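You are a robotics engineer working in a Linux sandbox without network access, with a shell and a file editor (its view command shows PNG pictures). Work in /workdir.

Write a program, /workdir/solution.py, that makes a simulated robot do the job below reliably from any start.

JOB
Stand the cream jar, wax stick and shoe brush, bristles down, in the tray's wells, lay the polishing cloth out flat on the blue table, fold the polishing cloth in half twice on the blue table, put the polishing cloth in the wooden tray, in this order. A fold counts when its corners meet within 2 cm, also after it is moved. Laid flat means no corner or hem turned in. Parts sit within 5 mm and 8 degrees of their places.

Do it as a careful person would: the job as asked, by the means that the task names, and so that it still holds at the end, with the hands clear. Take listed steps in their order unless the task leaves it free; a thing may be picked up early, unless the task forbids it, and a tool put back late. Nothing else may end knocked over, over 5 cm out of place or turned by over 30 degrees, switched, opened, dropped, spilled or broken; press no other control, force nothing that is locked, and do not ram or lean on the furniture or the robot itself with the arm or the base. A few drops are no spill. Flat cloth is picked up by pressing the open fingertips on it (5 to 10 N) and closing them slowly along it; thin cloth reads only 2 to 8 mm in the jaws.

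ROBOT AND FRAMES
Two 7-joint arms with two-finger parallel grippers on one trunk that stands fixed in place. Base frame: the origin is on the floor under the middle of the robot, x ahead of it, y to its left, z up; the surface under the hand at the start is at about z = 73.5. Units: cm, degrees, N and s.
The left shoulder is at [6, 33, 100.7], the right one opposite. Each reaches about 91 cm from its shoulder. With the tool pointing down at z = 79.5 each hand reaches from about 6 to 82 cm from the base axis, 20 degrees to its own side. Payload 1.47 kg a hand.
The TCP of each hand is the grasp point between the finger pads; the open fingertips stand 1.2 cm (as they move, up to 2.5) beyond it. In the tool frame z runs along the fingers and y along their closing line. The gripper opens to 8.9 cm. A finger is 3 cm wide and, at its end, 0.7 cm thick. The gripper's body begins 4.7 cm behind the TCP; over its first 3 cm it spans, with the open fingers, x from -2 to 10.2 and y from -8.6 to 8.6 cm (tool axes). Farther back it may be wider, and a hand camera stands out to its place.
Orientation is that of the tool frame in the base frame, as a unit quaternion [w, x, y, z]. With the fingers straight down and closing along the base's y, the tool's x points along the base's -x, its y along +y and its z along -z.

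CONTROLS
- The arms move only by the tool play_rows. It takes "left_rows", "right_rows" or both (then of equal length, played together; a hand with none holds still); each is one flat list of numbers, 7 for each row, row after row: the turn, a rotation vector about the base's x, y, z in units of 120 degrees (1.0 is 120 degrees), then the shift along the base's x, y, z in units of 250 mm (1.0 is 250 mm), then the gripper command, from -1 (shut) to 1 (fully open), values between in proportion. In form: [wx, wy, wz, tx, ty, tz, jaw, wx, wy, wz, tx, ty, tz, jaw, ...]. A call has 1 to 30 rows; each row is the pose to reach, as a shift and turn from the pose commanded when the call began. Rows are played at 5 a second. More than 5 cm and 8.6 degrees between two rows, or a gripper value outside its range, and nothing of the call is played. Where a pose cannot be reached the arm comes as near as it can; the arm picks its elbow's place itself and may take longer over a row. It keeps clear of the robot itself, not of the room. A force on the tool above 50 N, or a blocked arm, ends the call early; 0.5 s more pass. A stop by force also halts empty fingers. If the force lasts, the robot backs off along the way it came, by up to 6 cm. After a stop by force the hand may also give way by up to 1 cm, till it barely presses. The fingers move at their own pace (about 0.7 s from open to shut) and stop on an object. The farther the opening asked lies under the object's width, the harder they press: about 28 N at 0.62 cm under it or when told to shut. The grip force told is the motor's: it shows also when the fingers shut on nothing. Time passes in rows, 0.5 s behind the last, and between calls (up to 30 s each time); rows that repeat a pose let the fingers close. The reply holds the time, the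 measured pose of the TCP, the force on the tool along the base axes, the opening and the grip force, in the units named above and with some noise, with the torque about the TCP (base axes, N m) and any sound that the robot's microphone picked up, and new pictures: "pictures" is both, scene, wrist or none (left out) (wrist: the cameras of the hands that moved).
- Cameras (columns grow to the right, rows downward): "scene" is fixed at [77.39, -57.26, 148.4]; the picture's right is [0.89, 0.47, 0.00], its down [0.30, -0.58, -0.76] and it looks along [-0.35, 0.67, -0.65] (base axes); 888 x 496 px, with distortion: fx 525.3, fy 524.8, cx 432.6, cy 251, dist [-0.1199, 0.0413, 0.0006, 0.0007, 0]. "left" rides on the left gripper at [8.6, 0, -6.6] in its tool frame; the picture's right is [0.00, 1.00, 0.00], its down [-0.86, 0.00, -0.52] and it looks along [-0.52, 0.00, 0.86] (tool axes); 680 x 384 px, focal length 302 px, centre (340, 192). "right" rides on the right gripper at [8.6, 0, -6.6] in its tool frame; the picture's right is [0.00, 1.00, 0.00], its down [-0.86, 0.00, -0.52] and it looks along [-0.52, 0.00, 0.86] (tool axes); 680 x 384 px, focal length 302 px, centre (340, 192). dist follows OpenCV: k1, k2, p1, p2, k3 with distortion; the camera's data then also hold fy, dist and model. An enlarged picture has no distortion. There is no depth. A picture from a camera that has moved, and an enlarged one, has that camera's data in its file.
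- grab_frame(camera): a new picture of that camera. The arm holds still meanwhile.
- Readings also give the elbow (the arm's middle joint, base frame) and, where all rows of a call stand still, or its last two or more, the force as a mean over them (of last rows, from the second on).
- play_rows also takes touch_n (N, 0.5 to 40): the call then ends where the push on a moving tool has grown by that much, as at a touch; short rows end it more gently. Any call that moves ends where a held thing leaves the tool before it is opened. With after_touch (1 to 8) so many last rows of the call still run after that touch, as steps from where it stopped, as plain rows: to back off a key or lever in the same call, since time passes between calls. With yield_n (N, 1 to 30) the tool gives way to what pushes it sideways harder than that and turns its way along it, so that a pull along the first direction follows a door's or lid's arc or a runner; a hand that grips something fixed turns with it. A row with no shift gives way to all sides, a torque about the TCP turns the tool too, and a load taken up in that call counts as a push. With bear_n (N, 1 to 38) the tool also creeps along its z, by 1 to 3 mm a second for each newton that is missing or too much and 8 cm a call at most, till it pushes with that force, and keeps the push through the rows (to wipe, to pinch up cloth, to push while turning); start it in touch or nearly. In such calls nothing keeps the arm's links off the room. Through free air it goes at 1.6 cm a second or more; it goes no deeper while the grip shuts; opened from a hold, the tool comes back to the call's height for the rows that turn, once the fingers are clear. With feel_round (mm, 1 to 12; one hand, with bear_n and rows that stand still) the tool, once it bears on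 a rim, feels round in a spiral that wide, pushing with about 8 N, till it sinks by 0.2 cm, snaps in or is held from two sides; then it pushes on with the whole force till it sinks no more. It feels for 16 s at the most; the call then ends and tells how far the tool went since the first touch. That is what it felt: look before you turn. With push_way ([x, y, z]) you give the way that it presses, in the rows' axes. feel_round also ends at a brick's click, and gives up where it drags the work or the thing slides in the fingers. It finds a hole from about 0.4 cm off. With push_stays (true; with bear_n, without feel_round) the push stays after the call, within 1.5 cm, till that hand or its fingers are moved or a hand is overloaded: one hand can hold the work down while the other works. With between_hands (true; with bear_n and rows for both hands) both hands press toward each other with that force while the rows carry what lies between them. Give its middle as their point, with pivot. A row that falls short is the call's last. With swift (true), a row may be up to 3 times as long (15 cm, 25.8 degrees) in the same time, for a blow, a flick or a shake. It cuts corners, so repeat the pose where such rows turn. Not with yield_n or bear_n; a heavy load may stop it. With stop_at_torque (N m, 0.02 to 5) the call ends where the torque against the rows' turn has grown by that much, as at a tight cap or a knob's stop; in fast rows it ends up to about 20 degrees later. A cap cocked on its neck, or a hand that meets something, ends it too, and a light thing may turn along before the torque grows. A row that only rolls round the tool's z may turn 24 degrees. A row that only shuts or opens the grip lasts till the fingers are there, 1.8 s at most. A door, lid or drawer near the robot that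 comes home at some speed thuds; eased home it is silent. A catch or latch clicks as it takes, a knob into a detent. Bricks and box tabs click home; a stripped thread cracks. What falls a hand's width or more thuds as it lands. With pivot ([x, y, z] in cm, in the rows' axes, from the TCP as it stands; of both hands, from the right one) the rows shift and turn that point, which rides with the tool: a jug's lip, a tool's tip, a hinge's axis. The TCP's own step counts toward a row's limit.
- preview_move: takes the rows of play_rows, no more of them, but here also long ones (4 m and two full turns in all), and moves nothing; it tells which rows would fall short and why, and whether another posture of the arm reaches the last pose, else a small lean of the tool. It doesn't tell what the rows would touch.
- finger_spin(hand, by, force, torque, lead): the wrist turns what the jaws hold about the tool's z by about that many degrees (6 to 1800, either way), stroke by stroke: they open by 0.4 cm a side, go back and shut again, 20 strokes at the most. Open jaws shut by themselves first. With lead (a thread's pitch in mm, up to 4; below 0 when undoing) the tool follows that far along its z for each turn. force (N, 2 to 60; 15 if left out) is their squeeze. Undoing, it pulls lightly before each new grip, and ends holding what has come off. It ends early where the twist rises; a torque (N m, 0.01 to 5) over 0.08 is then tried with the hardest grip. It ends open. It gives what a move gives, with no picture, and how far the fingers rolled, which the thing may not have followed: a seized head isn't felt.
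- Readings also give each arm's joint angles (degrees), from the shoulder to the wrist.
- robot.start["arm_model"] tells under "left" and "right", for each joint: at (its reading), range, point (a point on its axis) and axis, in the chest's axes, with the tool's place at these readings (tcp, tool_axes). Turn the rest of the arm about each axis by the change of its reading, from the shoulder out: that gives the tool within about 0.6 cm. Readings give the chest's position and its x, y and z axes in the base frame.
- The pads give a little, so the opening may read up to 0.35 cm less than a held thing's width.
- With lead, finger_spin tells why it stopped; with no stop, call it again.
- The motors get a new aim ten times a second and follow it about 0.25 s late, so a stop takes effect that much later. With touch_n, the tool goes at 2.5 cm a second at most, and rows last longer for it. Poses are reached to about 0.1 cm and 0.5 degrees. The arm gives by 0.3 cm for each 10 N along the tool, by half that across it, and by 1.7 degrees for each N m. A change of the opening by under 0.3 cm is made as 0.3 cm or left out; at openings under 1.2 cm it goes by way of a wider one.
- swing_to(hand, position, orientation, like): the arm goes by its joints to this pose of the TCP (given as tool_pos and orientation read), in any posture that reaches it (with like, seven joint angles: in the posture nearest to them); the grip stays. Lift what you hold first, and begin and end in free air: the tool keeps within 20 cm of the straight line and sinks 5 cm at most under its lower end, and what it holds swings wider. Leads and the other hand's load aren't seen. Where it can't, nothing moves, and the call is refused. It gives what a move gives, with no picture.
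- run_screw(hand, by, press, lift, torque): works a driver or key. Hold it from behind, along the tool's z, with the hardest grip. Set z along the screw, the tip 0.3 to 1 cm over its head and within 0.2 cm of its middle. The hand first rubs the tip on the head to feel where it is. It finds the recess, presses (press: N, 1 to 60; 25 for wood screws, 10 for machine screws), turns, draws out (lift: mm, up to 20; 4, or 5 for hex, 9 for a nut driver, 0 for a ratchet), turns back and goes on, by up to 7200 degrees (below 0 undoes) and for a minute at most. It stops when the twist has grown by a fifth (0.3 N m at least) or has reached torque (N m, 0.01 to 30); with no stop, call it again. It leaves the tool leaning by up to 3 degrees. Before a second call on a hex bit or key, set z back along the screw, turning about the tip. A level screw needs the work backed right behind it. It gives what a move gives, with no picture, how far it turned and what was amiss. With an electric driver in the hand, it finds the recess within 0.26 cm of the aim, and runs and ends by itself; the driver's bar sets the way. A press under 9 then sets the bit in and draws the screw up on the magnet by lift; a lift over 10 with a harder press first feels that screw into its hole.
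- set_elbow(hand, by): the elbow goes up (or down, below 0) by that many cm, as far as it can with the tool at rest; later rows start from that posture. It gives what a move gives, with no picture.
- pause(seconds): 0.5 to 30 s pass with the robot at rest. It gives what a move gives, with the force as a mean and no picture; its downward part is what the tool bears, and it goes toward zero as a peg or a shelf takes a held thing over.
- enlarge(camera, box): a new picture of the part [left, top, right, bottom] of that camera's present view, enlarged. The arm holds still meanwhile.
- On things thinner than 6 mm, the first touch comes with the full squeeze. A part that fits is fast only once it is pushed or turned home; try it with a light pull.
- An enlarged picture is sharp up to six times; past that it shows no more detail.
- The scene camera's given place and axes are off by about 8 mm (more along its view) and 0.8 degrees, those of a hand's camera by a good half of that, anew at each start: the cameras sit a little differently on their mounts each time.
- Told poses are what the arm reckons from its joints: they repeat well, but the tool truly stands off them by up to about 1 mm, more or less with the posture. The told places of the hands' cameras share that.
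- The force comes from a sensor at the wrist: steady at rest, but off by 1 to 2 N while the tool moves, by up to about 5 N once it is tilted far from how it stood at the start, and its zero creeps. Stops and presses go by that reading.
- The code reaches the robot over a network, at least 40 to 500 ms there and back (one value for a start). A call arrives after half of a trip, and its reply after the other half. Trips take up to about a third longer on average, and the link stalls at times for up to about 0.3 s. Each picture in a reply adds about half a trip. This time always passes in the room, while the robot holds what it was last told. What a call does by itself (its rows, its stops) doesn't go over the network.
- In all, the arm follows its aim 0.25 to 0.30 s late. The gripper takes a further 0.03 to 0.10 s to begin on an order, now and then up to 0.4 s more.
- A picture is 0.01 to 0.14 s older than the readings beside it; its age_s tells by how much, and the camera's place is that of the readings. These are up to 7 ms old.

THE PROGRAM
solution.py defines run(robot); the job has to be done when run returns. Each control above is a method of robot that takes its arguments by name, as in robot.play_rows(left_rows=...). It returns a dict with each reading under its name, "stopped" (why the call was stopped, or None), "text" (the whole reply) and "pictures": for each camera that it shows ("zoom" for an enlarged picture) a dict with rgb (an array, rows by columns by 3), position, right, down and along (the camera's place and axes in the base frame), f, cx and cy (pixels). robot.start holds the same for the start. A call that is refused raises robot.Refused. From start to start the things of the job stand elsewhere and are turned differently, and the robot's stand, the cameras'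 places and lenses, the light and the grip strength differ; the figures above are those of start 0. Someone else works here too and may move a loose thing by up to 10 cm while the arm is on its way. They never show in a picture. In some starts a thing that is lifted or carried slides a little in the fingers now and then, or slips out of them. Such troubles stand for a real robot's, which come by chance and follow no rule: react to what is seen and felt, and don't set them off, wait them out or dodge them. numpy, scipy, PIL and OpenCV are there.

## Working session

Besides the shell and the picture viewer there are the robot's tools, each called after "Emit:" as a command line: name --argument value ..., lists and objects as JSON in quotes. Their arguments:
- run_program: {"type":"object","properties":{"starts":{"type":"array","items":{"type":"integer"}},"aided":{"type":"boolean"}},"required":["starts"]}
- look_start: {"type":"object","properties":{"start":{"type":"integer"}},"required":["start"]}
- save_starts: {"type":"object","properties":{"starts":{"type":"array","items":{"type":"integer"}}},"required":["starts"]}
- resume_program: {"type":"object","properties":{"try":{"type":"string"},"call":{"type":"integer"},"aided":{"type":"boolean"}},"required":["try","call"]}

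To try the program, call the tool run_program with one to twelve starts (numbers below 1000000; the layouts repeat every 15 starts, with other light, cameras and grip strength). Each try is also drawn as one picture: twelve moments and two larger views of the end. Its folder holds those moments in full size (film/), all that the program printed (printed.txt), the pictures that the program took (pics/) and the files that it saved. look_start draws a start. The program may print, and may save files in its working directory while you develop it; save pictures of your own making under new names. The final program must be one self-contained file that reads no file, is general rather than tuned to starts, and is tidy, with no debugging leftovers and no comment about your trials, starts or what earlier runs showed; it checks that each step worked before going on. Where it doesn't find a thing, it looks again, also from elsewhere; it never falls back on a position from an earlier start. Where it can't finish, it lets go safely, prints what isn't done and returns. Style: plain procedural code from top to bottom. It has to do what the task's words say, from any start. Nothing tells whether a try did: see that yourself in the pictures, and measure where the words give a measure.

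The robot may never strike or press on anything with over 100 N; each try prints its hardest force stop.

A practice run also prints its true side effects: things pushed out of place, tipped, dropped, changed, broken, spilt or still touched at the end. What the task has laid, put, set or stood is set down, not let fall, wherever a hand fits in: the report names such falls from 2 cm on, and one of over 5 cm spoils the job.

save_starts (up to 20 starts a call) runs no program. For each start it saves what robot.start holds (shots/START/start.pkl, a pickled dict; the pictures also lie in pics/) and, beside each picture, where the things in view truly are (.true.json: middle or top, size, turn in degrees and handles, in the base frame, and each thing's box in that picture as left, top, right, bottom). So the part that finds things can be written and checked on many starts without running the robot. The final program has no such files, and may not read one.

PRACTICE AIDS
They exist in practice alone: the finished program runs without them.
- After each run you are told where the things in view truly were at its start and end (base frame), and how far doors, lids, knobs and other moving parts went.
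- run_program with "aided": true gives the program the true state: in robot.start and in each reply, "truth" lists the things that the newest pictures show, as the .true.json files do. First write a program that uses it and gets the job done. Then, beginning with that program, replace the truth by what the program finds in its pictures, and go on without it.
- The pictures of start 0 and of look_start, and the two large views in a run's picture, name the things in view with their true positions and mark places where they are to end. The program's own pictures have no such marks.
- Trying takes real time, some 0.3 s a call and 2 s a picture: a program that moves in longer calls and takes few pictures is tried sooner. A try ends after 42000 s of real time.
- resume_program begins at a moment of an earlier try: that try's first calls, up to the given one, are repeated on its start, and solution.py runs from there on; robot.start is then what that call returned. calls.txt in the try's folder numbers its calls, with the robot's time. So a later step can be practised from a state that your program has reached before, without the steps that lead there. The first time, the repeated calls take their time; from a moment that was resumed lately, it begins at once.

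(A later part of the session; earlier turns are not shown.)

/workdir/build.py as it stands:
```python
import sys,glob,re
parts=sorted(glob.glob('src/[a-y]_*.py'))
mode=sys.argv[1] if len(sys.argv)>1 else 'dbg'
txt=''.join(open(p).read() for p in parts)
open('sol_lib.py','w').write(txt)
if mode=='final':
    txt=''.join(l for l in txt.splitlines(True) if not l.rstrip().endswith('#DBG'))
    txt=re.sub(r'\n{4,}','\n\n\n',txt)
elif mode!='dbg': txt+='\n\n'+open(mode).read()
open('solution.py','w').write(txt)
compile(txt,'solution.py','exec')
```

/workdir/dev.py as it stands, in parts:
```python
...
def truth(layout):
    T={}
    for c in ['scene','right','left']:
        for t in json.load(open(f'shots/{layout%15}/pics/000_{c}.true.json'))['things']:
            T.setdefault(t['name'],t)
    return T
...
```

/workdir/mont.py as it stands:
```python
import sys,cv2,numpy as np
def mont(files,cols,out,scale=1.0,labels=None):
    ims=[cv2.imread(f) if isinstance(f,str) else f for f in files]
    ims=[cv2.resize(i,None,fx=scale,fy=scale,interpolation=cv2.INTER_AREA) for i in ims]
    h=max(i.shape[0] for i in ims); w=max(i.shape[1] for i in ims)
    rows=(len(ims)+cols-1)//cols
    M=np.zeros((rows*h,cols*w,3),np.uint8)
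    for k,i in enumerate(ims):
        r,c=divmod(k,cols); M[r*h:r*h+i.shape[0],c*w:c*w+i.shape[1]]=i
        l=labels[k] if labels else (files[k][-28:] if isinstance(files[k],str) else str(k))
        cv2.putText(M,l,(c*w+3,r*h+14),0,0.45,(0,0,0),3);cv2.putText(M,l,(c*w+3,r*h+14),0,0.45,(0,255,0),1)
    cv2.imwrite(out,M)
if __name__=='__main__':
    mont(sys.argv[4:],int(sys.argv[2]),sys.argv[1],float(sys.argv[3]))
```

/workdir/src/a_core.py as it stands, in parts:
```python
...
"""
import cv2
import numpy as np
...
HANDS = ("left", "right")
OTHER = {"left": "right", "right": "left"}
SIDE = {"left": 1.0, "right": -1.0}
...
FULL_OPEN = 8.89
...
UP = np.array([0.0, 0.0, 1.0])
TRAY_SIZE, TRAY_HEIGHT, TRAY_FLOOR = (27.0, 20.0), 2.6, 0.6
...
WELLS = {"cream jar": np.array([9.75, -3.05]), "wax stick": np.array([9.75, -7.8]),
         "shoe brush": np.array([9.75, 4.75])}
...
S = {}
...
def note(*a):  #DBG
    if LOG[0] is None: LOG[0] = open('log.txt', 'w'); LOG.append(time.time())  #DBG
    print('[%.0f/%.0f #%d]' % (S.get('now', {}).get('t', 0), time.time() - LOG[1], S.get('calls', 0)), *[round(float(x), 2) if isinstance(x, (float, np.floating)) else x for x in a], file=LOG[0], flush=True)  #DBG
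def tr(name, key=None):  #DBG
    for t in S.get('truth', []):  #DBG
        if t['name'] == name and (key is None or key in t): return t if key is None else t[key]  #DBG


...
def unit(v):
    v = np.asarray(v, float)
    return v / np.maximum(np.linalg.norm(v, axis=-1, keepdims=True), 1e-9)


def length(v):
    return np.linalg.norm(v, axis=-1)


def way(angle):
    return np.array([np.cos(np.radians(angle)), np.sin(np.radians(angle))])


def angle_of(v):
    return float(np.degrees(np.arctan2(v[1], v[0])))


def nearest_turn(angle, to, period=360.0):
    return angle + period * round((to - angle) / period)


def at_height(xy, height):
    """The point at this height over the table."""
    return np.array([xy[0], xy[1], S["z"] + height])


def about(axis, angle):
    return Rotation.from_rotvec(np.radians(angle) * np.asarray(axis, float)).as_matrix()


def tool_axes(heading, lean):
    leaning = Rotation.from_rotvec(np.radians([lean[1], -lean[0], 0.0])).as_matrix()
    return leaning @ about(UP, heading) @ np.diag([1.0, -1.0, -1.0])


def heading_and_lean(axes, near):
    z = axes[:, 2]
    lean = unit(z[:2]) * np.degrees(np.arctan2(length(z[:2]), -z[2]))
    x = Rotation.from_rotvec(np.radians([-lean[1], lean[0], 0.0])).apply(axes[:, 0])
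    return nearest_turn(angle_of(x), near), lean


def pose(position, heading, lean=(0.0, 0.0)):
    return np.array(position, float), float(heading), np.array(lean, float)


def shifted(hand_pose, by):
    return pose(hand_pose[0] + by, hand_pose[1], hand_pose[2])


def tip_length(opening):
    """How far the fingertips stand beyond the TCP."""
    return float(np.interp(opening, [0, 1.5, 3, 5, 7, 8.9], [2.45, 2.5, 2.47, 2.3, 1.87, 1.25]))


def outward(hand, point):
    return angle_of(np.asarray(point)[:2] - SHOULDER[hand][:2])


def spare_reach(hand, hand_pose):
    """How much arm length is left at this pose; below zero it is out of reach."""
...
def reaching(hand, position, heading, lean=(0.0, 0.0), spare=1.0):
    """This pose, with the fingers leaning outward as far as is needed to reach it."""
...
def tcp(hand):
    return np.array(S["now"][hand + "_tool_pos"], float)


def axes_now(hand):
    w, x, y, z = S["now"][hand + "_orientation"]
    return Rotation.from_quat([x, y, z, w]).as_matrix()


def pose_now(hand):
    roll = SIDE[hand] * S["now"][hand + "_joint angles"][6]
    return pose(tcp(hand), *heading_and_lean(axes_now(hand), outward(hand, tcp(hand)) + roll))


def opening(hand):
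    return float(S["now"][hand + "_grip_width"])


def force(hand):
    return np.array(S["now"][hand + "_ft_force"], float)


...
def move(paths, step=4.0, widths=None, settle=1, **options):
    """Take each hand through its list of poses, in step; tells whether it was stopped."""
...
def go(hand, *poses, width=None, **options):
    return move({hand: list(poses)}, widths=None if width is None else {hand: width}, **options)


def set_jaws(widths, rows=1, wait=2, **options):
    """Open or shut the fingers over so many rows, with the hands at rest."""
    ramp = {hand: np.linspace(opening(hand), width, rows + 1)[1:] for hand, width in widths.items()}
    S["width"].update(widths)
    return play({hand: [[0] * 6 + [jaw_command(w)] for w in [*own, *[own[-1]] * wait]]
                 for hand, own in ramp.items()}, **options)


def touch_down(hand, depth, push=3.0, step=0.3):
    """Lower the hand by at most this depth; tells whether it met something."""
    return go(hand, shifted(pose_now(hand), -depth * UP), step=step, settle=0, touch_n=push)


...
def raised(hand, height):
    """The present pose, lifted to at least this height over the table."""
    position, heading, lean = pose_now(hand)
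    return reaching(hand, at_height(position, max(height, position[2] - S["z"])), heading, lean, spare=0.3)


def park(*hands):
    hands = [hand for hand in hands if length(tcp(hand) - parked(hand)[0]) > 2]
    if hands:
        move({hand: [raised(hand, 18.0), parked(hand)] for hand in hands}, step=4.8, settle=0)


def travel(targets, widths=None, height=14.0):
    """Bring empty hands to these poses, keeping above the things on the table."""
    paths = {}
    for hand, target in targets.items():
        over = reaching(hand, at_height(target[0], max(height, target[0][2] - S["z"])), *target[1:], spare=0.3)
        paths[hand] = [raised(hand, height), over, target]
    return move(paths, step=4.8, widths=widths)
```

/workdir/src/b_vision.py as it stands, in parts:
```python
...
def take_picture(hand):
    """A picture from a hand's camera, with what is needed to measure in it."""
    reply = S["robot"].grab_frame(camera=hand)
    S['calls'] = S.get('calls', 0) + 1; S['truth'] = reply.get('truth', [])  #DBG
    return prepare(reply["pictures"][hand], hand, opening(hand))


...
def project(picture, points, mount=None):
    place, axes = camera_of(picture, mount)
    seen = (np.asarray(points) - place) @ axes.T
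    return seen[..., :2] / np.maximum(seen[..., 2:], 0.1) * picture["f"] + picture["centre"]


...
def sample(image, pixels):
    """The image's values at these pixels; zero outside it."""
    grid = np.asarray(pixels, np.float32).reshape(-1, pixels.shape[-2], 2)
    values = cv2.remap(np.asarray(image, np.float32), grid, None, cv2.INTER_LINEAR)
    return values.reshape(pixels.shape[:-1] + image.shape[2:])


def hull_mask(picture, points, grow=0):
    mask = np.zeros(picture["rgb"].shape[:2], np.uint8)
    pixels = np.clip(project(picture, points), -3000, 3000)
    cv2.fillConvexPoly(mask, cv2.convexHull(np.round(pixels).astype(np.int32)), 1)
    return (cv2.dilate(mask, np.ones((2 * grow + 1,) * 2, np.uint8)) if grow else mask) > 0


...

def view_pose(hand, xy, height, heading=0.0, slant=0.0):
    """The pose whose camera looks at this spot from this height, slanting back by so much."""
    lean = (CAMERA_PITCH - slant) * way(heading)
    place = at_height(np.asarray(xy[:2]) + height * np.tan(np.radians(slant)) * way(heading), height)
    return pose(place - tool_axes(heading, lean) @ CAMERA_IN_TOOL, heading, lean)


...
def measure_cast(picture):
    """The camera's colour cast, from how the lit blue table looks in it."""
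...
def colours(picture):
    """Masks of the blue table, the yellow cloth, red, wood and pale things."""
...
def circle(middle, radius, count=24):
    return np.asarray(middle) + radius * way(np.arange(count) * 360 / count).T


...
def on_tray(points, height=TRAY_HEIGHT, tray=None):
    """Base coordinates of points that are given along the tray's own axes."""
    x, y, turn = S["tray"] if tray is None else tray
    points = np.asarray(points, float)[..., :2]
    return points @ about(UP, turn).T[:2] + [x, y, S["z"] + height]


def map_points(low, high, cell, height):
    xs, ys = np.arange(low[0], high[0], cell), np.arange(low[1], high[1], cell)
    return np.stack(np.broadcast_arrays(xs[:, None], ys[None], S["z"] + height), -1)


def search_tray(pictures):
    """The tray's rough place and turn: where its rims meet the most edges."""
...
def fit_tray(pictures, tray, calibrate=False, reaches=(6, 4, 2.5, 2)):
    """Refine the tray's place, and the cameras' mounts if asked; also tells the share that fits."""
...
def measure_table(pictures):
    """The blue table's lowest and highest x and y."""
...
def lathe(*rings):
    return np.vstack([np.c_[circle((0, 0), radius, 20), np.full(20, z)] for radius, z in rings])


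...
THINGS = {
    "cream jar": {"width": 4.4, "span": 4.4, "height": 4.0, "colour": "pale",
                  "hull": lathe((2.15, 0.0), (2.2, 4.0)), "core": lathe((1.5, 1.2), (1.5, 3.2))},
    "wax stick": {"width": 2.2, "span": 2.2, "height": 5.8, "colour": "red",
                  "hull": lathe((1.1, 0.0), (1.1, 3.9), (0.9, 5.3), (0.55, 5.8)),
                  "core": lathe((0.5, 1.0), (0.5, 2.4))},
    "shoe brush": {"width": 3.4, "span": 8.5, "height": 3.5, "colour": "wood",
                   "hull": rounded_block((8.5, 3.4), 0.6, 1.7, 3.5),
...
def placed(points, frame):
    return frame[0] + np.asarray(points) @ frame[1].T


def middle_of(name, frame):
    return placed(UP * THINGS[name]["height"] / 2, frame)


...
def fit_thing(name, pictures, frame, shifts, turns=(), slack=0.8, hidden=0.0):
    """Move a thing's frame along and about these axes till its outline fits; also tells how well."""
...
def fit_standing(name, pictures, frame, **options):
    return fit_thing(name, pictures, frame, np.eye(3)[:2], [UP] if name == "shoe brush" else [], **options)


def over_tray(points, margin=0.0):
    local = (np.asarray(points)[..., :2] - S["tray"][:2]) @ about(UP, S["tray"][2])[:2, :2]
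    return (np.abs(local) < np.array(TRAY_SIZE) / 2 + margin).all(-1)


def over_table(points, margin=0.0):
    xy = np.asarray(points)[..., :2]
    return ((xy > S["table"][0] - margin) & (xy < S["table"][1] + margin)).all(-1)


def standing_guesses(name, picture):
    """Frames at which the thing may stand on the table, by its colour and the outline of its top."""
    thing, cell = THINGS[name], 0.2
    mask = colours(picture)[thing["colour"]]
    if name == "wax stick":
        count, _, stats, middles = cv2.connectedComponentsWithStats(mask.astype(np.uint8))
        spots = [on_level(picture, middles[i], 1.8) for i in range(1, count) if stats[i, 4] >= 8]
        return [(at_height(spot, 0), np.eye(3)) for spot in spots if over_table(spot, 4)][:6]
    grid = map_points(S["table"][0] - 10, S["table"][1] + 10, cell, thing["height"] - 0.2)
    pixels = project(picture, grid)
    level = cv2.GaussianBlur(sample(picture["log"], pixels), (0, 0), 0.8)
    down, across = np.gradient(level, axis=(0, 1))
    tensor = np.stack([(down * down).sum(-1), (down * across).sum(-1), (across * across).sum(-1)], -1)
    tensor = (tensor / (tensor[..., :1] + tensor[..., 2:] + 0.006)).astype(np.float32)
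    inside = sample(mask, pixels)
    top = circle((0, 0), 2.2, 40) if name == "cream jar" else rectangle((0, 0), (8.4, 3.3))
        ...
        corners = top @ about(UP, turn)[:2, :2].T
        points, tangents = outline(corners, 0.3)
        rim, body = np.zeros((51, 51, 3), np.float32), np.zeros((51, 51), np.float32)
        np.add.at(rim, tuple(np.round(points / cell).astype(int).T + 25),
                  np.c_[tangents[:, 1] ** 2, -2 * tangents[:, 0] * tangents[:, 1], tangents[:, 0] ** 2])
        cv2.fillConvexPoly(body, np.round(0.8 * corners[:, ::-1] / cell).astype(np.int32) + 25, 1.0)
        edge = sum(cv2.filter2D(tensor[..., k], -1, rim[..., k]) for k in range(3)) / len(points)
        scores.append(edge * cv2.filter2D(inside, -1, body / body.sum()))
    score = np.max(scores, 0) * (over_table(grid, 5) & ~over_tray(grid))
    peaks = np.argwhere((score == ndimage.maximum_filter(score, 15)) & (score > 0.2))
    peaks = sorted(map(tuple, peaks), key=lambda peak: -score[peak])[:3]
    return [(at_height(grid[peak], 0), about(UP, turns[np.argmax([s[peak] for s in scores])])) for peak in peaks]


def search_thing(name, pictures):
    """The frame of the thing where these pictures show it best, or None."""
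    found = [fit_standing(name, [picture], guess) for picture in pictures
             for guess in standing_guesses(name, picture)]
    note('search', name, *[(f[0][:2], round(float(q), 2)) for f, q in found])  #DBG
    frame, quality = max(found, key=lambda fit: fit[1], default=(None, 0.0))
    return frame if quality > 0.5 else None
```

View /workdir/tmp/a.png

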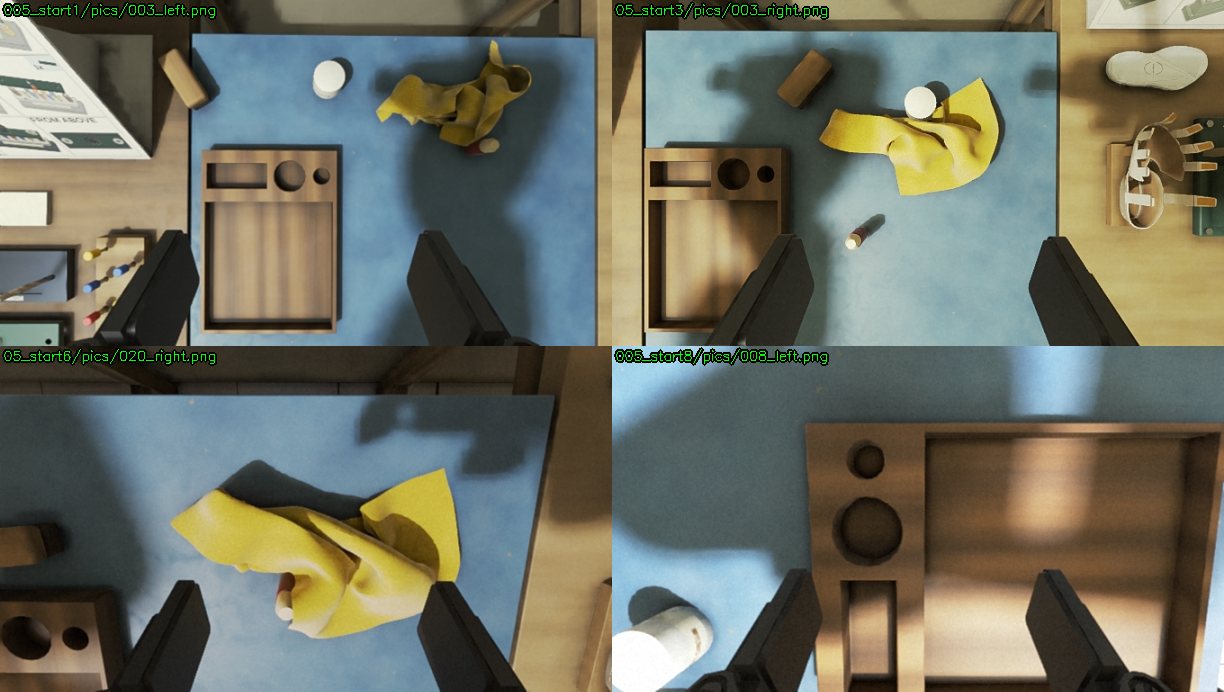

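```bash
cd /workdir; python3 - <<'EOF'
import re
p='src/b_vision.py';s=open(p).read()
s=s.replace('''"cream jar": {"width": 4.4, "span": 4.4, "height": 4.0, "colour": "pale",''','''"cream jar": {"width": 4.4, "span": 4.4, "height": 4.0, "grip": 3.1, "colour": "pale",''')
s=s.replace('''"wax stick": {"width": 2.2, "span": 2.2, "height": 5.8, "colour": "red",''','''"wax stick": {"width": 2.2, "span": 2.2, "height": 5.8, "grip": 3.0, "colour": "red",''')
s=s.replace('''(1.1, 3.9), (0.9, 5.3), (0.55, 5.8)),''','''(1.1, 3.9), (0.92, 5.45), (0.6, 5.8)),''')
s=s.replace('''"shoe brush": {"width": 3.4, "span": 8.5, "height": 3.5, "colour": "wood",''','''"shoe brush": {"width": 3.4, "span": 8.5, "height": 3.5, "grip": 2.8, "colour": "wood",''')
s=s.replace("score = np.max(scores, 0) * (over_table(grid, 5) & ~over_tray(grid))","score = np.max(scores, 0) * (over_table(grid, np.array([-1, 5])) & ~over_tray(grid))")
s=s.replace("for spot in spots if over_table(spot, 4)][:6]","for spot in spots if over_table(spot, np.array([0, 4]))][:6]")
s=s[:s.index('def search_thing')]+'''def in_view(picture, point, margin=15):
    pixel = project(picture, point)
    size = np.array(picture["clear"].shape[::-1])
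    return bool((pixel > margin).all() and (pixel < size - margin).all()
                and picture["clear"][int(pixel[1]), int(pixel[0])])


def search_thing(name, pictures):
    """The frame of the thing where these pictures show it best, or None."""
    found = []
    for picture in pictures:
        for guess in standing_guesses(name, picture):
            frame, quality = fit_standing(name, [picture], guess)
            others = [other for other in pictures if other is not picture and in_view(other, middle_of(name, frame))]
            if others and quality > 0.3:
                quality = 0.6 * quality + 0.4 * fit_standing(name, others, frame, slack=0.4)[1]
            found.append((frame, quality))
    note('search', name, *[(f[0][:2], round(float(q), 2)) for f, q in found])  #DBG
    frame, quality = max(found, key=lambda fit: fit[1], default=(None, 0.0))
    return frame if quality > 0.42 else None
'''
open(p,'w').write(s)
EOF
cat > src/c_items.py <<'EOF'


# ---------------------------------------------------------------- getting to know the place

def look_down():
    """Pictures of the whole table from above, one from each hand."""
    move({hand: [raised(hand, 18.0), view_pose((62.0, SIDE[hand] * 20.0), 42.0)] for hand in HANDS},
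         step=4.8, widths=dict.fromkeys(HANDS, FULL_OPEN), settle=2)
    return [take_picture(hand) for hand in HANDS]


def free_spot(pictures, near, radius):
    """The spot closest to this one with so much bare blue table all round it, or None."""
    grid = map_points(*S["table"], 0.5, 0.0)
    blue = np.any([sample(colours(picture)["blue"], project(picture, grid)) > 0.5 for picture in pictures], 0)
    room = 0.5 * ndimage.distance_transform_edt(np.pad(ndimage.median_filter(blue, 3), 1))[1:-1, 1:-1]
    spots = grid[room >= radius][:, :2]
    return spots[np.argmin(length(spots - near))] if len(spots) else None


def feel_table(spot):
    """Measure the table's height by touching it."""
    travel({"right": pose(at_height(spot, 6.0), 0.0)})
    if touch_down("right", 8.0):
        S["now"] = S["robot"].pause(seconds=0.5)
        S["z"] = tcp("right")[2] - tip_length(FULL_OPEN) - 0.03 * max(force("right")[2], 0.0)
    note('table z', S["z"], force("right"))  #DBG


def survey():
    """Find the table and the tray, and see how the cameras sit on the hands."""
    move({hand: [raised(hand, 30.0), pose(at_height((46.0, SIDE[hand] * 25.0), 33.0), 0.0)] for hand in HANDS},
         step=4.8, settle=0)
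    pictures = look_down()
    S["cast"] = {picture["hand"]: measure_cast(picture) for picture in pictures}
    S["table"] = measure_table(pictures)
    if S["table"] is None:
        return False
    spot = free_spot(pictures, (45.0, -20.0), 7.0)
    if spot is not None:
        feel_table(spot)
    S["tray"] = search_tray(pictures)
    for hand, views in (("left", [((2, -2), 18.5, -90, 10), ((1, -2), 11.0, 0, 15)]),
                        ("right", [((2, -10), 20.0, 90, 31), ((-2, -7), 11.5, 40, 20)])):
        park(OTHER[hand])
        for offset, height, heading, pitch in views:
            travel({hand: reaching(hand, at_height(S["tray"][:2] + offset, height), heading, pitch * way(heading))})
            pictures.append(take_picture(hand))
    S["tray"], quality = fit_tray(pictures, S["tray"], calibrate=True, reaches=(12, 8, 5, 3, 2, 2))
    note('survey', S["tray"], quality, S["mount"], S["table"].ravel(), S["cast"])  #DBG
    return quality > 0.3


def refresh_tray(pictures):
    """Check that the tray is where it was, else find it anew; tells whether it is seen."""
    tray, quality = fit_tray(pictures, S["tray"])
    note('tray', tray, quality)  #DBG
    if quality < 0.45:
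        tray, quality = fit_tray(pictures, search_tray(pictures), reaches=(10, 6, 4, 2.5, 2))
        note('tray anew', tray, quality)  #DBG
    if quality >= 0.45:
        S["tray"] = tray
    return quality >= 0.45


# ---------------------------------------------------------------- room for the hand

def finger_points(width):
    tip = tip_length(width)
    return np.array([[x, side * (width / 2 + y), tip - back] for side in (-1, 1) for x in (-1.5, 0, 1.5)
                     for back, thick in ((0, 0.7), (1.5, 1.1), (3, 1.5), (5, 2.2)) for y in (0, thick)])


def body_points(width):
    knuckles = [[x, y * (width / 2 + 4.2), -4.7] for x in (-2, 2) for y in (-1, -0.6, 0, 0.6, 1)]
    camera = [[x, y, z] for x in (6, 8, 10.2) for y in (-4.7, -2.3, 0, 2.3, 4.7) for z in (-4.7, -8)]
    return np.vstack([knuckles, camera, lathe((5.6, -8.0), (5.6, -15.0), (5.6, -25.0))[::2]])


def in_base(points, hand_pose):
    return hand_pose[0] + points @ tool_axes(*hand_pose[1:]).T


def beside_table(points):
    """How deep these points are in the space beside and behind the table, where other things stand."""
    x, y, height = points[:, 0], points[:, 1], points[:, 2] - S["z"]
    (_, right), (far, left) = S["table"]
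    return np.max([np.minimum(y - left - 4.5, 8.0 + 1.5 * np.maximum(x - far + 26.0, 0.0) - height),
                   np.minimum(right - 4.0 - y, 14.0 - height),
                   np.minimum(x - far, height - 20.0)], 0)


def gap_to(name, frame, points):
    """The distance of each point from a thing; below zero inside it."""
    thing = THINGS[name]
    local = np.abs((points - middle_of(name, frame)) @ frame[1])
    if name == "shoe brush":
        beyond = local - np.array([thing["span"], thing["width"], thing["height"]]) / 2
    else:
        beyond = np.c_[length(local[:, :2]) - thing["width"] / 2, local[:, 2] - thing["height"] / 2]
    return length(np.maximum(beyond, 0)) + np.minimum(beyond.max(1), 0)


def clearance(points, name):
    """The least room that these points have from the tray, the other things and the surroundings."""
    gaps = [gap_to(other, frame, points) for other, frame in S["frames"].items() if other != name]
    floor = points[:, 2] - S["z"] - TRAY_HEIGHT * over_tray(points, 0.4)
    return min(np.min(gap) for gap in [*gaps, floor + 0.6, -beside_table(points)])


def in_cloth(points, pictures):
    """Which points lie before the cloth in all pictures that show them, and so may lie in it."""
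    inside, seen = points[:, 2] < S["z"] + 9.0, False
    for picture in pictures:
        pixels = project(picture, points)
        shown = sample(picture["clear"], pixels) > 0.5
        inside = inside & (~shown | (sample(colours(picture)["cloth"], pixels) > 0.3))
        seen = seen | shown
    return inside & seen


# ---------------------------------------------------------------- standing the things in the wells
# A hold is a thing's frame in the axes of the tool that grips it.

def well_frame(name):
    return on_tray(WELLS[name], TRAY_FLOOR), about(UP, S["tray"][2] + 90.0)


def hold_of(frame, hand_pose):
    axes = tool_axes(*hand_pose[1:])
    return (frame[0] - hand_pose[0]) @ axes, axes.T @ frame[1]


def frame_of(hold, hand_pose):
    return in_base(hold[0], hand_pose), tool_axes(*hand_pose[1:]) @ hold[1]


def pose_for(hand, hold, frame, turn=0.0):
    """The hand's pose that brings what it holds to this frame, turned about the vertical."""
    axes = about(UP, turn) @ frame[1] @ hold[1].T
    return pose(frame[0] - axes @ hold[0], *heading_and_lean(axes, outward(hand, frame[0])))


def squared(name, hold):
    """The hold once the closing fingers have turned and centred the thing between them."""
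    axes = hold[1]
    up = unit(axes[:, 2] * [1, 0, 1])
    long = np.cross([0, 1, 0], up)
    long = long * np.sign(long @ axes[:, 0]) if name == "shoe brush" else long
    axes = np.c_[long, np.cross(up, long), up]
    grip = placed(UP * THINGS[name]["grip"], hold) * [1, 0, 1]
    return grip - up * THINGS[name]["grip"], axes


def grasp_pose(name, frame, heading, pitch, roll):
    """The pose at which the fingertips grip the thing, high enough to stay above the tray's rim."""
    lean = pitch * way(heading) + roll * way(heading + 90)
    axes, grip = tool_axes(heading, lean), placed(UP * THINGS[name]["grip"], frame)
    lowest = 2.25 if frame[1][2, 2] > 0.7 else 0.3
    depth = (grip[2] - S["z"] - lowest - 1.5 * abs(axes[2, 0])) / -axes[2, 2]
    return pose(grip + (depth - tip_length(THINGS[name]["width"])) * axes[:, 2], heading, lean)


def strain(hand, hand_pose):
    """A cost for poses near the end of the arm's reach or of the wrist's roll."""
    spare = min(spare_reach(hand, hand_pose), spare_reach(hand, shifted(hand_pose, 5 * UP)))
    if spare < 0.4:
        return np.inf
    return max(0.0, 2.5 - spare) + max(0.0, abs(hand_pose[1] - outward(hand, hand_pose[0])) - 100) / 25


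def best_turn(hand, name, hold, goal):
    """The turn of the thing at its goal that suits the hand best, with its cost."""
    width = THINGS[name]["width"] + 1.4
    points = np.vstack([finger_points(width), body_points(width)])
    options = []
    for turn in range(0, 360, 180 if name == "shoe brush" else 30):
        hand_pose = pose_for(hand, hold, goal, turn)
        room = clearance(in_base(points, hand_pose), name)
        options.append((strain(hand, hand_pose) + (np.inf if room < 0.3 else 6 * max(0.0, 0.8 - room))
                        + 0.5 * abs(way(hand_pose[1] - S["tray"][2])[0]), turn))
    return min(options)


def plan_grasp(name, frame, goal, pictures):
    """The best hand, grasp and opening for taking the thing to the goal, or None."""
    upright, best, placing = frame[1][2, 2] > 0.7, (np.inf, None), {}
    along = angle_of(frame[1][:, 0 if upright else 2])
    for hand in HANDS:
        for heading in along + np.arange(0, 360, 15 if upright and name != "shoe brush" else 180):
            heading = nearest_turn(heading, outward(hand, frame[0]))
            for pitch, roll in product(range(-30, 31, 10) if upright else (-55, -45, 45, 55), range(-12, 13, 4)):
                hand_pose = grasp_pose(name, frame, heading, pitch, roll)
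                cost = strain(hand, hand_pose) + (pitch / 18) ** 2 + abs(roll) / 2
                if cost >= best[0]:
                    continue
                key = (hand, pitch, 0 if upright else round(heading))
                if key not in placing:
                    placing[key] = best_turn(hand, name, squared(name, hold_of(frame, hand_pose)), goal)[0]
                for extra in (2.4, 1.4):
                    width = THINGS[name]["width"] + extra
                    fingers = np.vstack([in_base(finger_points(width), shifted(hand_pose, lift * UP))
                                         for lift in (0.0, 2.0)])
                    body = in_base(body_points(width), hand_pose)
                    room = min(clearance(fingers, name), clearance(body, name) - 0.3)
                    total = (cost + placing[key] + 2.4 - extra + (np.inf if room < 0.2 else 4 * max(0.0, 0.8 - room))
                             + 30 * in_cloth(fingers, pictures).mean() + 10 * in_cloth(body, pictures).mean())
                    if total < best[0]:
                        best = (total, (hand, (heading, pitch, roll), width))
    note('plan', name, best)  #DBG
    return best[1]


def look_closely(hand, name, frame):
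    """The thing's frame as the hand's camera now sees it, or None; also the picture."""
    picture = take_picture(hand)
    seen, quality = fit_standing(name, [picture], frame)
    note('close', name, seen[0], angle_of(seen[1][:, 0]), quality, tr(name, 'centre'), tr(name, 'yaw'))  #DBG
    if quality < 0.42:
        seen = search_thing(name, [picture])
    return seen, picture


def pick_up(name, frame, goal, pictures):
    """Grip the thing; gives the hand and its hold, or None."""
    thing = THINGS[name]
    for _ in range(3):
        plan = plan_grasp(name, frame, goal, pictures)
        if plan is None:
            return None
        hand, (heading, pitch, roll), width = plan
        park(OTHER[hand])
        planned = frame
        for height in (thing["height"] + 4.0, thing["height"] - 1.0):
            if name == "shoe brush":
                heading = nearest_turn(angle_of(frame[1][:, 0]), heading, 180.0)
            hover = shifted(grasp_pose(name, frame, heading, pitch, roll), height * UP)
            if height > thing["height"]:
                travel({hand: reaching(hand, *hover, spare=0.3)}, {hand: width})
            else:
                go(hand, hover, step=2.0, settle=2)
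            frame, picture = look_closely(hand, name, frame)
            if frame is None:
                return None
            if length(frame[0] - planned[0]) > 1.5:
                pictures = [picture]
                break
        else:
            break
    else:
        return None
    if name == "shoe brush":
        heading = nearest_turn(angle_of(frame[1][:, 0]), heading, 180.0)
    grasp = grasp_pose(name, frame, heading, pitch, roll)
    if go(hand, shifted(grasp, (thing["height"] - 1.5) * UP), grasp, step=0.5, touch_n=6.0) \
            and tcp(hand)[2] > grasp[0][2] + 0.5:
        return None
    set_jaws({hand: thing["width"] - 1.0}, rows=5, wait=3)
    note('gripped', opening(hand), S["now"][hand + "_grip_force"], force(hand))  #DBG
    if not holds(hand, name):
        set_jaws({hand: width})
        return None
    return hand, see_hold(hand, name, squared(name, hold_of(frame, pose_now(hand))))[0]


def holds(hand, name):
    return -0.5 < opening(hand) - THINGS[name]["width"] < 0.35


def see_hold(hand, name, hold):
    """How the thing sits in the fingers now; also the picture, with the thing masked out."""
    picture = take_picture(hand)
    axes = axes_now(hand)
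    frame, quality = fit_thing(name, [picture], frame_of(hold, pose_now(hand)), axes.T[[0, 2]], axes.T[1], slack=0.6)
    picture["clear"] &= ~hull_mask(picture, placed(THINGS[name]["hull"] * [1, 1, 1.2] - [0, 0, 0.5], frame), 6)
    seen = hold_of(frame, pose_now(hand))
    note('hold', hold[0], '->', seen[0], 'tilt', np.degrees(np.arcsin(seen[1][0, 2] - hold[1][0, 2])), 'q', quality, 'mid', middle_of(name, frame), tr(name, 'centre'), tr(name, 'tilt'))  #DBG
    return (seen if quality > 0.4 else hold), picture


def carry(hand, name, hold, target, pictures):
    """Lift the thing over what is in its way and bring the hand to the target; tells whether it came along."""
    start = pose_now(hand)
    foot, end = frame_of(hold, start)[0], frame_of(hold, target)[0]
    ring = circle((0, 0), THINGS[name]["span"] / 2 + 2.5, 12)
    track = (np.linspace(foot[:2], end[:2], 20)[:, None] + ring).reshape(-1, 2)
    for height in np.arange(TRAY_HEIGHT + 1.2, 11.0):
        points = np.c_[track, np.full(len(track), S["z"] + height - 0.8)]
        if clearance(points, name) > 0.3 and not in_cloth(points, pictures).any():
            break
    note('carry at', height)  #DBG
    lifted = reaching(hand, start[0] + (S["z"] + height - foot[2]) * UP, *start[1:], spare=0.3)
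    over = reaching(hand, target[0] + max(0.0, S["z"] + height - end[2]) * UP, *target[1:], spare=0.3)
    go(hand, lifted, step=1.5, settle=0)
    if holds(hand, name):
        go(hand, over, target, step=3.0, settle=2)
    return holds(hand, name)


def lower_into(hand, target, depth):
    """Lower the thing from this depth over the target, feeling round for the well; tells whether it is in."""
    for offset in [np.zeros(2), *circle((0, 0), 0.2, 6), *circle((0, 0), 0.4, 8)]:
        aim = shifted(target, np.append(offset, 0.0))
        go(hand, shifted(aim, depth * UP), step=1.0)
        go(hand, shifted(aim, -0.3 * UP), step=0.25, touch_n=3.0)
        note('lower', offset, tcp(hand)[2] - target[0][2], force(hand), S["now"][hand + "_torque"], opening(hand))  #DBG
        if tcp(hand)[2] - target[0][2] < 1.0:
            return True
        go(hand, shifted(pose_now(hand), 0.5 * UP), step=1.0, settle=0)
    return False


def put_in_well(hand, name, hold, pictures):
    """Carry the held thing to its well and stand it there."""
    rim = TRAY_HEIGHT - TRAY_FLOOR
    for _ in range(3):
        cost, turn = best_turn(hand, name, hold, well_frame(name))
        target = pose_for(hand, hold, well_frame(name), turn)
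        if not carry(hand, name, hold, shifted(target, (rim + 1.5) * UP), pictures):
            return
        hold, picture = see_hold(hand, name, hold)
        refresh_tray([picture])
        aim = pose_for(hand, hold, well_frame(name), turn)
        if length(aim[0] - target[0]) < 1.5 and lower_into(hand, aim, rim + 0.5):
            return


def let_go(hand, width):
    set_jaws({hand: width}, rows=3)
    go(hand, raised(hand, 13.0), step=1.5)


def stands_in_well(name, pictures):
    frame, quality = fit_standing(name, pictures, well_frame(name), slack=0.4, hidden=2.0)
    note('in well', name, frame[0] - well_frame(name)[0], quality, tr(name, 'centre'), tr(name, 'tilt'))  #DBG
    return quality > 0.45 and length(frame[0] - well_frame(name)[0]) < 0.5


def stand_in_well(name):
    """Find the thing, carry it to its well and check that it stands there."""
    for _ in range(5):
        pictures = look_down()
        refresh_tray(pictures)
        for other in THINGS:
            frame = well_frame(other) if other in S["stood"] else search_thing(other, pictures)
            S["frames"].pop(other, None)
            S["frames"].update({} if frame is None else {other: frame})
        if name not in S["frames"]:
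            continue
        picked = pick_up(name, S["frames"][name], well_frame(name), pictures)
        if picked is None:
            continue
        hand, hold = picked
        put_in_well(hand, name, hold, pictures)
        let_go(hand, THINGS[name]["width"] + 1.4)
        if stands_in_well(name, [take_picture(hand)]):
            S["stood"].append(name)
            return True
    return False
EOF
cat > src/y_main.py <<'EOF'


# ---------------------------------------------------------------- the job

def begin(robot):
    S.update(robot=robot, now=robot.start, z=73.5, width=dict.fromkeys(HANDS, FULL_OPEN), frames={}, stood=[],
             mount=dict.fromkeys(HANDS, np.zeros(6)), cast=dict.fromkeys(HANDS, np.zeros(2)))


def run(robot):
    begin(robot)
    if not survey():
        print("Not done: the blue table or the tray was not found.")
        return
    for name in THINGS:
        if not stand_in_well(name):
            print("Not done:", name)
    look_down()
    pickle.dump({k: v for k, v in S.items() if k not in ('robot', 'now')}, open('state.pkl', 'wb'))  #DBG
EOF
sed -i 's/^import cv2$/from itertools import product\n\nimport cv2/' src/a_core.py
sed -i 's/def view_pose(hand, xy, height/def view_pose(xy, height/' src/b_vision.py
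python3 build.py
cat > t_plan.py <<'EOF'
from t_cal import *
for l in range(15):
    T=dev.truth(l);ty=T['wooden tray']['top'][1]
    S.update(z=73.5,tray=np.array([52,ty,0.]),table=np.array([[34.3,ty-51.5],[84.2,ty+12.5]]))
    S['frames']={n:(at_height(T[n]['centre'],0),about(UP,T[n]['yaw'] if n=='shoe brush' else 0)) for n in THINGS}
    L.note=lambda *a:None
    o=[]
    for n in THINGS:
        t=time.time();p=plan_grasp(n,S['frames'][n],well_frame(n),[])
        if p:
            hp=grasp_pose(n,S['frames'][n],*p[1]);bt=best_turn(p[0],n,squared(n,hold_of(S['frames'][n],hp)),well_frame(n))
            o.append(f'{p[0]} {np.array(p[1])} {p[2]:.1f} -> {pose_for(p[0],squared(n,hold_of(S["frames"][n],hp)),well_frame(n),bt[1])[1]:.0f} ({time.time()-t:.1f}s)')
        else:o.append(None)
        S['frames'][n]=well_frame(n)
    print(l,*o,sep=' | ')
EOF
python3 t_plan.py
```

```text
0 | left [ 0. 10.  0.] 6.8 -> -90 (0.2s) | left [ 0. 10.  0.] 4.6 -> -90 (0.2s) | left [-90.   0.   0.] 5.8 -> 90 (0.0s)
1 | left [ 0. 10.  0.] 6.8 -> -90 (0.2s) | left [ 0. 10.  0.] 4.6 -> -90 (0.2s) | None
2 | left [-90.   0.   0.] 6.8 -> -90 (0.3s) | left [0. 0. 0.] 4.6 -> -90 (0.2s) | left [-33.   0.   0.] 5.8 -> -90 (0.0s)
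3 | right [0. 0. 0.] 6.8 -> 90 (0.2s) | left [0. 0. 0.] 4.6 -> -90 (0.2s) | left [-40.  20.   0.] 5.8 -> -90 (0.0s)
4 | left [0. 0. 0.] 6.8 -> -90 (0.2s) | left [0. 0. 0.] 4.6 -> -90 (0.2s) | left [50. 10.  0.] 5.8 -> 90 (0.0s)
5 | left [0. 0. 0.] 6.8 -> -90 (0.2s) | left [ 0. 10.  0.] 4.6 -> -90 (0.2s) | left [-22.   0.   0.] 5.8 -> -90 (0.0s)
6 | left [ 0. 10.  0.] 6.8 -> -90 (0.2s) | left [ 0. 10.  0.] 4.6 -> -90 (0.2s) | left [-84.   0.   0.] 5.8 -> -90 (0.0s)
7 | left [ 0. 10.  0.] 6.8 -> -90 (0.2s) | left [0. 0. 0.] 4.6 -> -90 (0.2s) | left [-69.   0.   0.] 5.8 -> -90 (0.0s)
8 | left [ 0. 10.  0.] 6.8 -> -90 (0.2s) | left [ 0. 10.  0.] 4.6 -> -90 (0.2s) | None
9 | left [30. 10.  0.] 6.8 -> -90 (0.2s) | left [ 0. 10.  0.] 4.6 -> -90 (0.2s) | left [-88.  10.   4.] 5.8 -> -90 (0.0s)
10 | left [0. 0. 0.] 6.8 -> -90 (0.2s) | left [0. 0. 0.] 4.6 -> -90 (0.2s) | left [21.  0.  0.] 5.8 -> -90 (0.0s)
11 | left [0. 0. 0.] 6.8 -> -90 (0.2s) | left [0. 0. 0.] 4.6 -> -90 (0.2s) | left [22.  0.  0.] 5.8 -> 90 (0.0s)
12 | left [0. 0. 0.] 6.8 -> -90 (0.2s) | left [0. 0. 0.] 4.6 -> -90 (0.2s) | left [-32.  30.   0.] 5.8 -> 90 (0.0s)
13 | left [ 0. 10.  0.] 6.8 -> -90 (0.2s) | left [0. 0. 0.] 4.6 -> -90 (0.2s) | left [-45. -10.   0.] 5.8 -> -90 (0.1s)
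14 | left [-90.   0.   0.] 6.8 -> -90 (0.2s) | left [ 0. 10.  0.] 4.6 -> -90 (0.2s) | left [3. 0. 0.] 5.8 -> -90 (0.0s)
```

```bash
cd /workdir; sed -i 's/np.minimum(y - left - 4.5, 8.0/np.minimum(y - left - 5.5, 8.0/; s/range(-12, 13, 4)/range(-20, 21, 4)/' src/c_items.py; python3 build.py; python3 t_plan.py | egrep '^(1|8|13|14) '; sed -i 's/ty+12.5/ty+12.0/' t_plan.py;  python3 t_plan.py | egrep '^(1|8|13|14) '
```

```text
1 | left [ 0. 10.  0.] 6.8 -> -90 (0.3s) | left [ 0. 10.  0.] 4.6 -> -90 (0.3s) | left [-148.  -10.  -12.] 4.8 -> -90 (0.1s)
8 | left [ 0. 10.  0.] 6.8 -> -90 (0.3s) | left [ 0. 10.  0.] 4.6 -> -90 (0.3s) | left [ 0.  0. 20.] 4.8 -> 90 (0.1s)
13 | left [ 0. 10.  0.] 6.8 -> -90 (0.3s) | left [0. 0. 0.] 4.6 -> -90 (0.3s) | left [-45.   0.   0.] 5.8 -> -90 (0.1s)
14 | left [-90.   0.   0.] 6.8 -> -90 (0.3s) | left [ 0. 10.  0.] 4.6 -> -90 (0.3s) | left [3. 0. 0.] 5.8 -> -90 (0.0s)
1 | left [ 0. 10.  0.] 6.8 -> -90 (0.3s) | left [ 0. 10.  0.] 4.6 -> -90 (0.3s) | left [32. 30. 16.] 5.8 -> 90 (0.1s)
8 | left [ 0. 10.  0.] 6.8 -> -90 (0.3s) | left [ 0. 10.  0.] 4.6 -> -90 (0.3s) | left [ 0.  0. 20.] 4.8 -> 90 (0.1s)
13 | left [ 0. 10.  0.] 6.8 -> -90 (0.3s) | left [0. 0. 0.] 4.6 -> -90 (0.3s) | left [-45. -10.   0.] 5.8 -> -90 (0.1s)
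14 | left [-90.   0.   0.] 6.8 -> -90 (0.3s) | left [ 0. 10.  0.] 4.6 -> -90 (0.3s) | left [3. 0. 0.] 5.8 -> -90 (0.0s)
```

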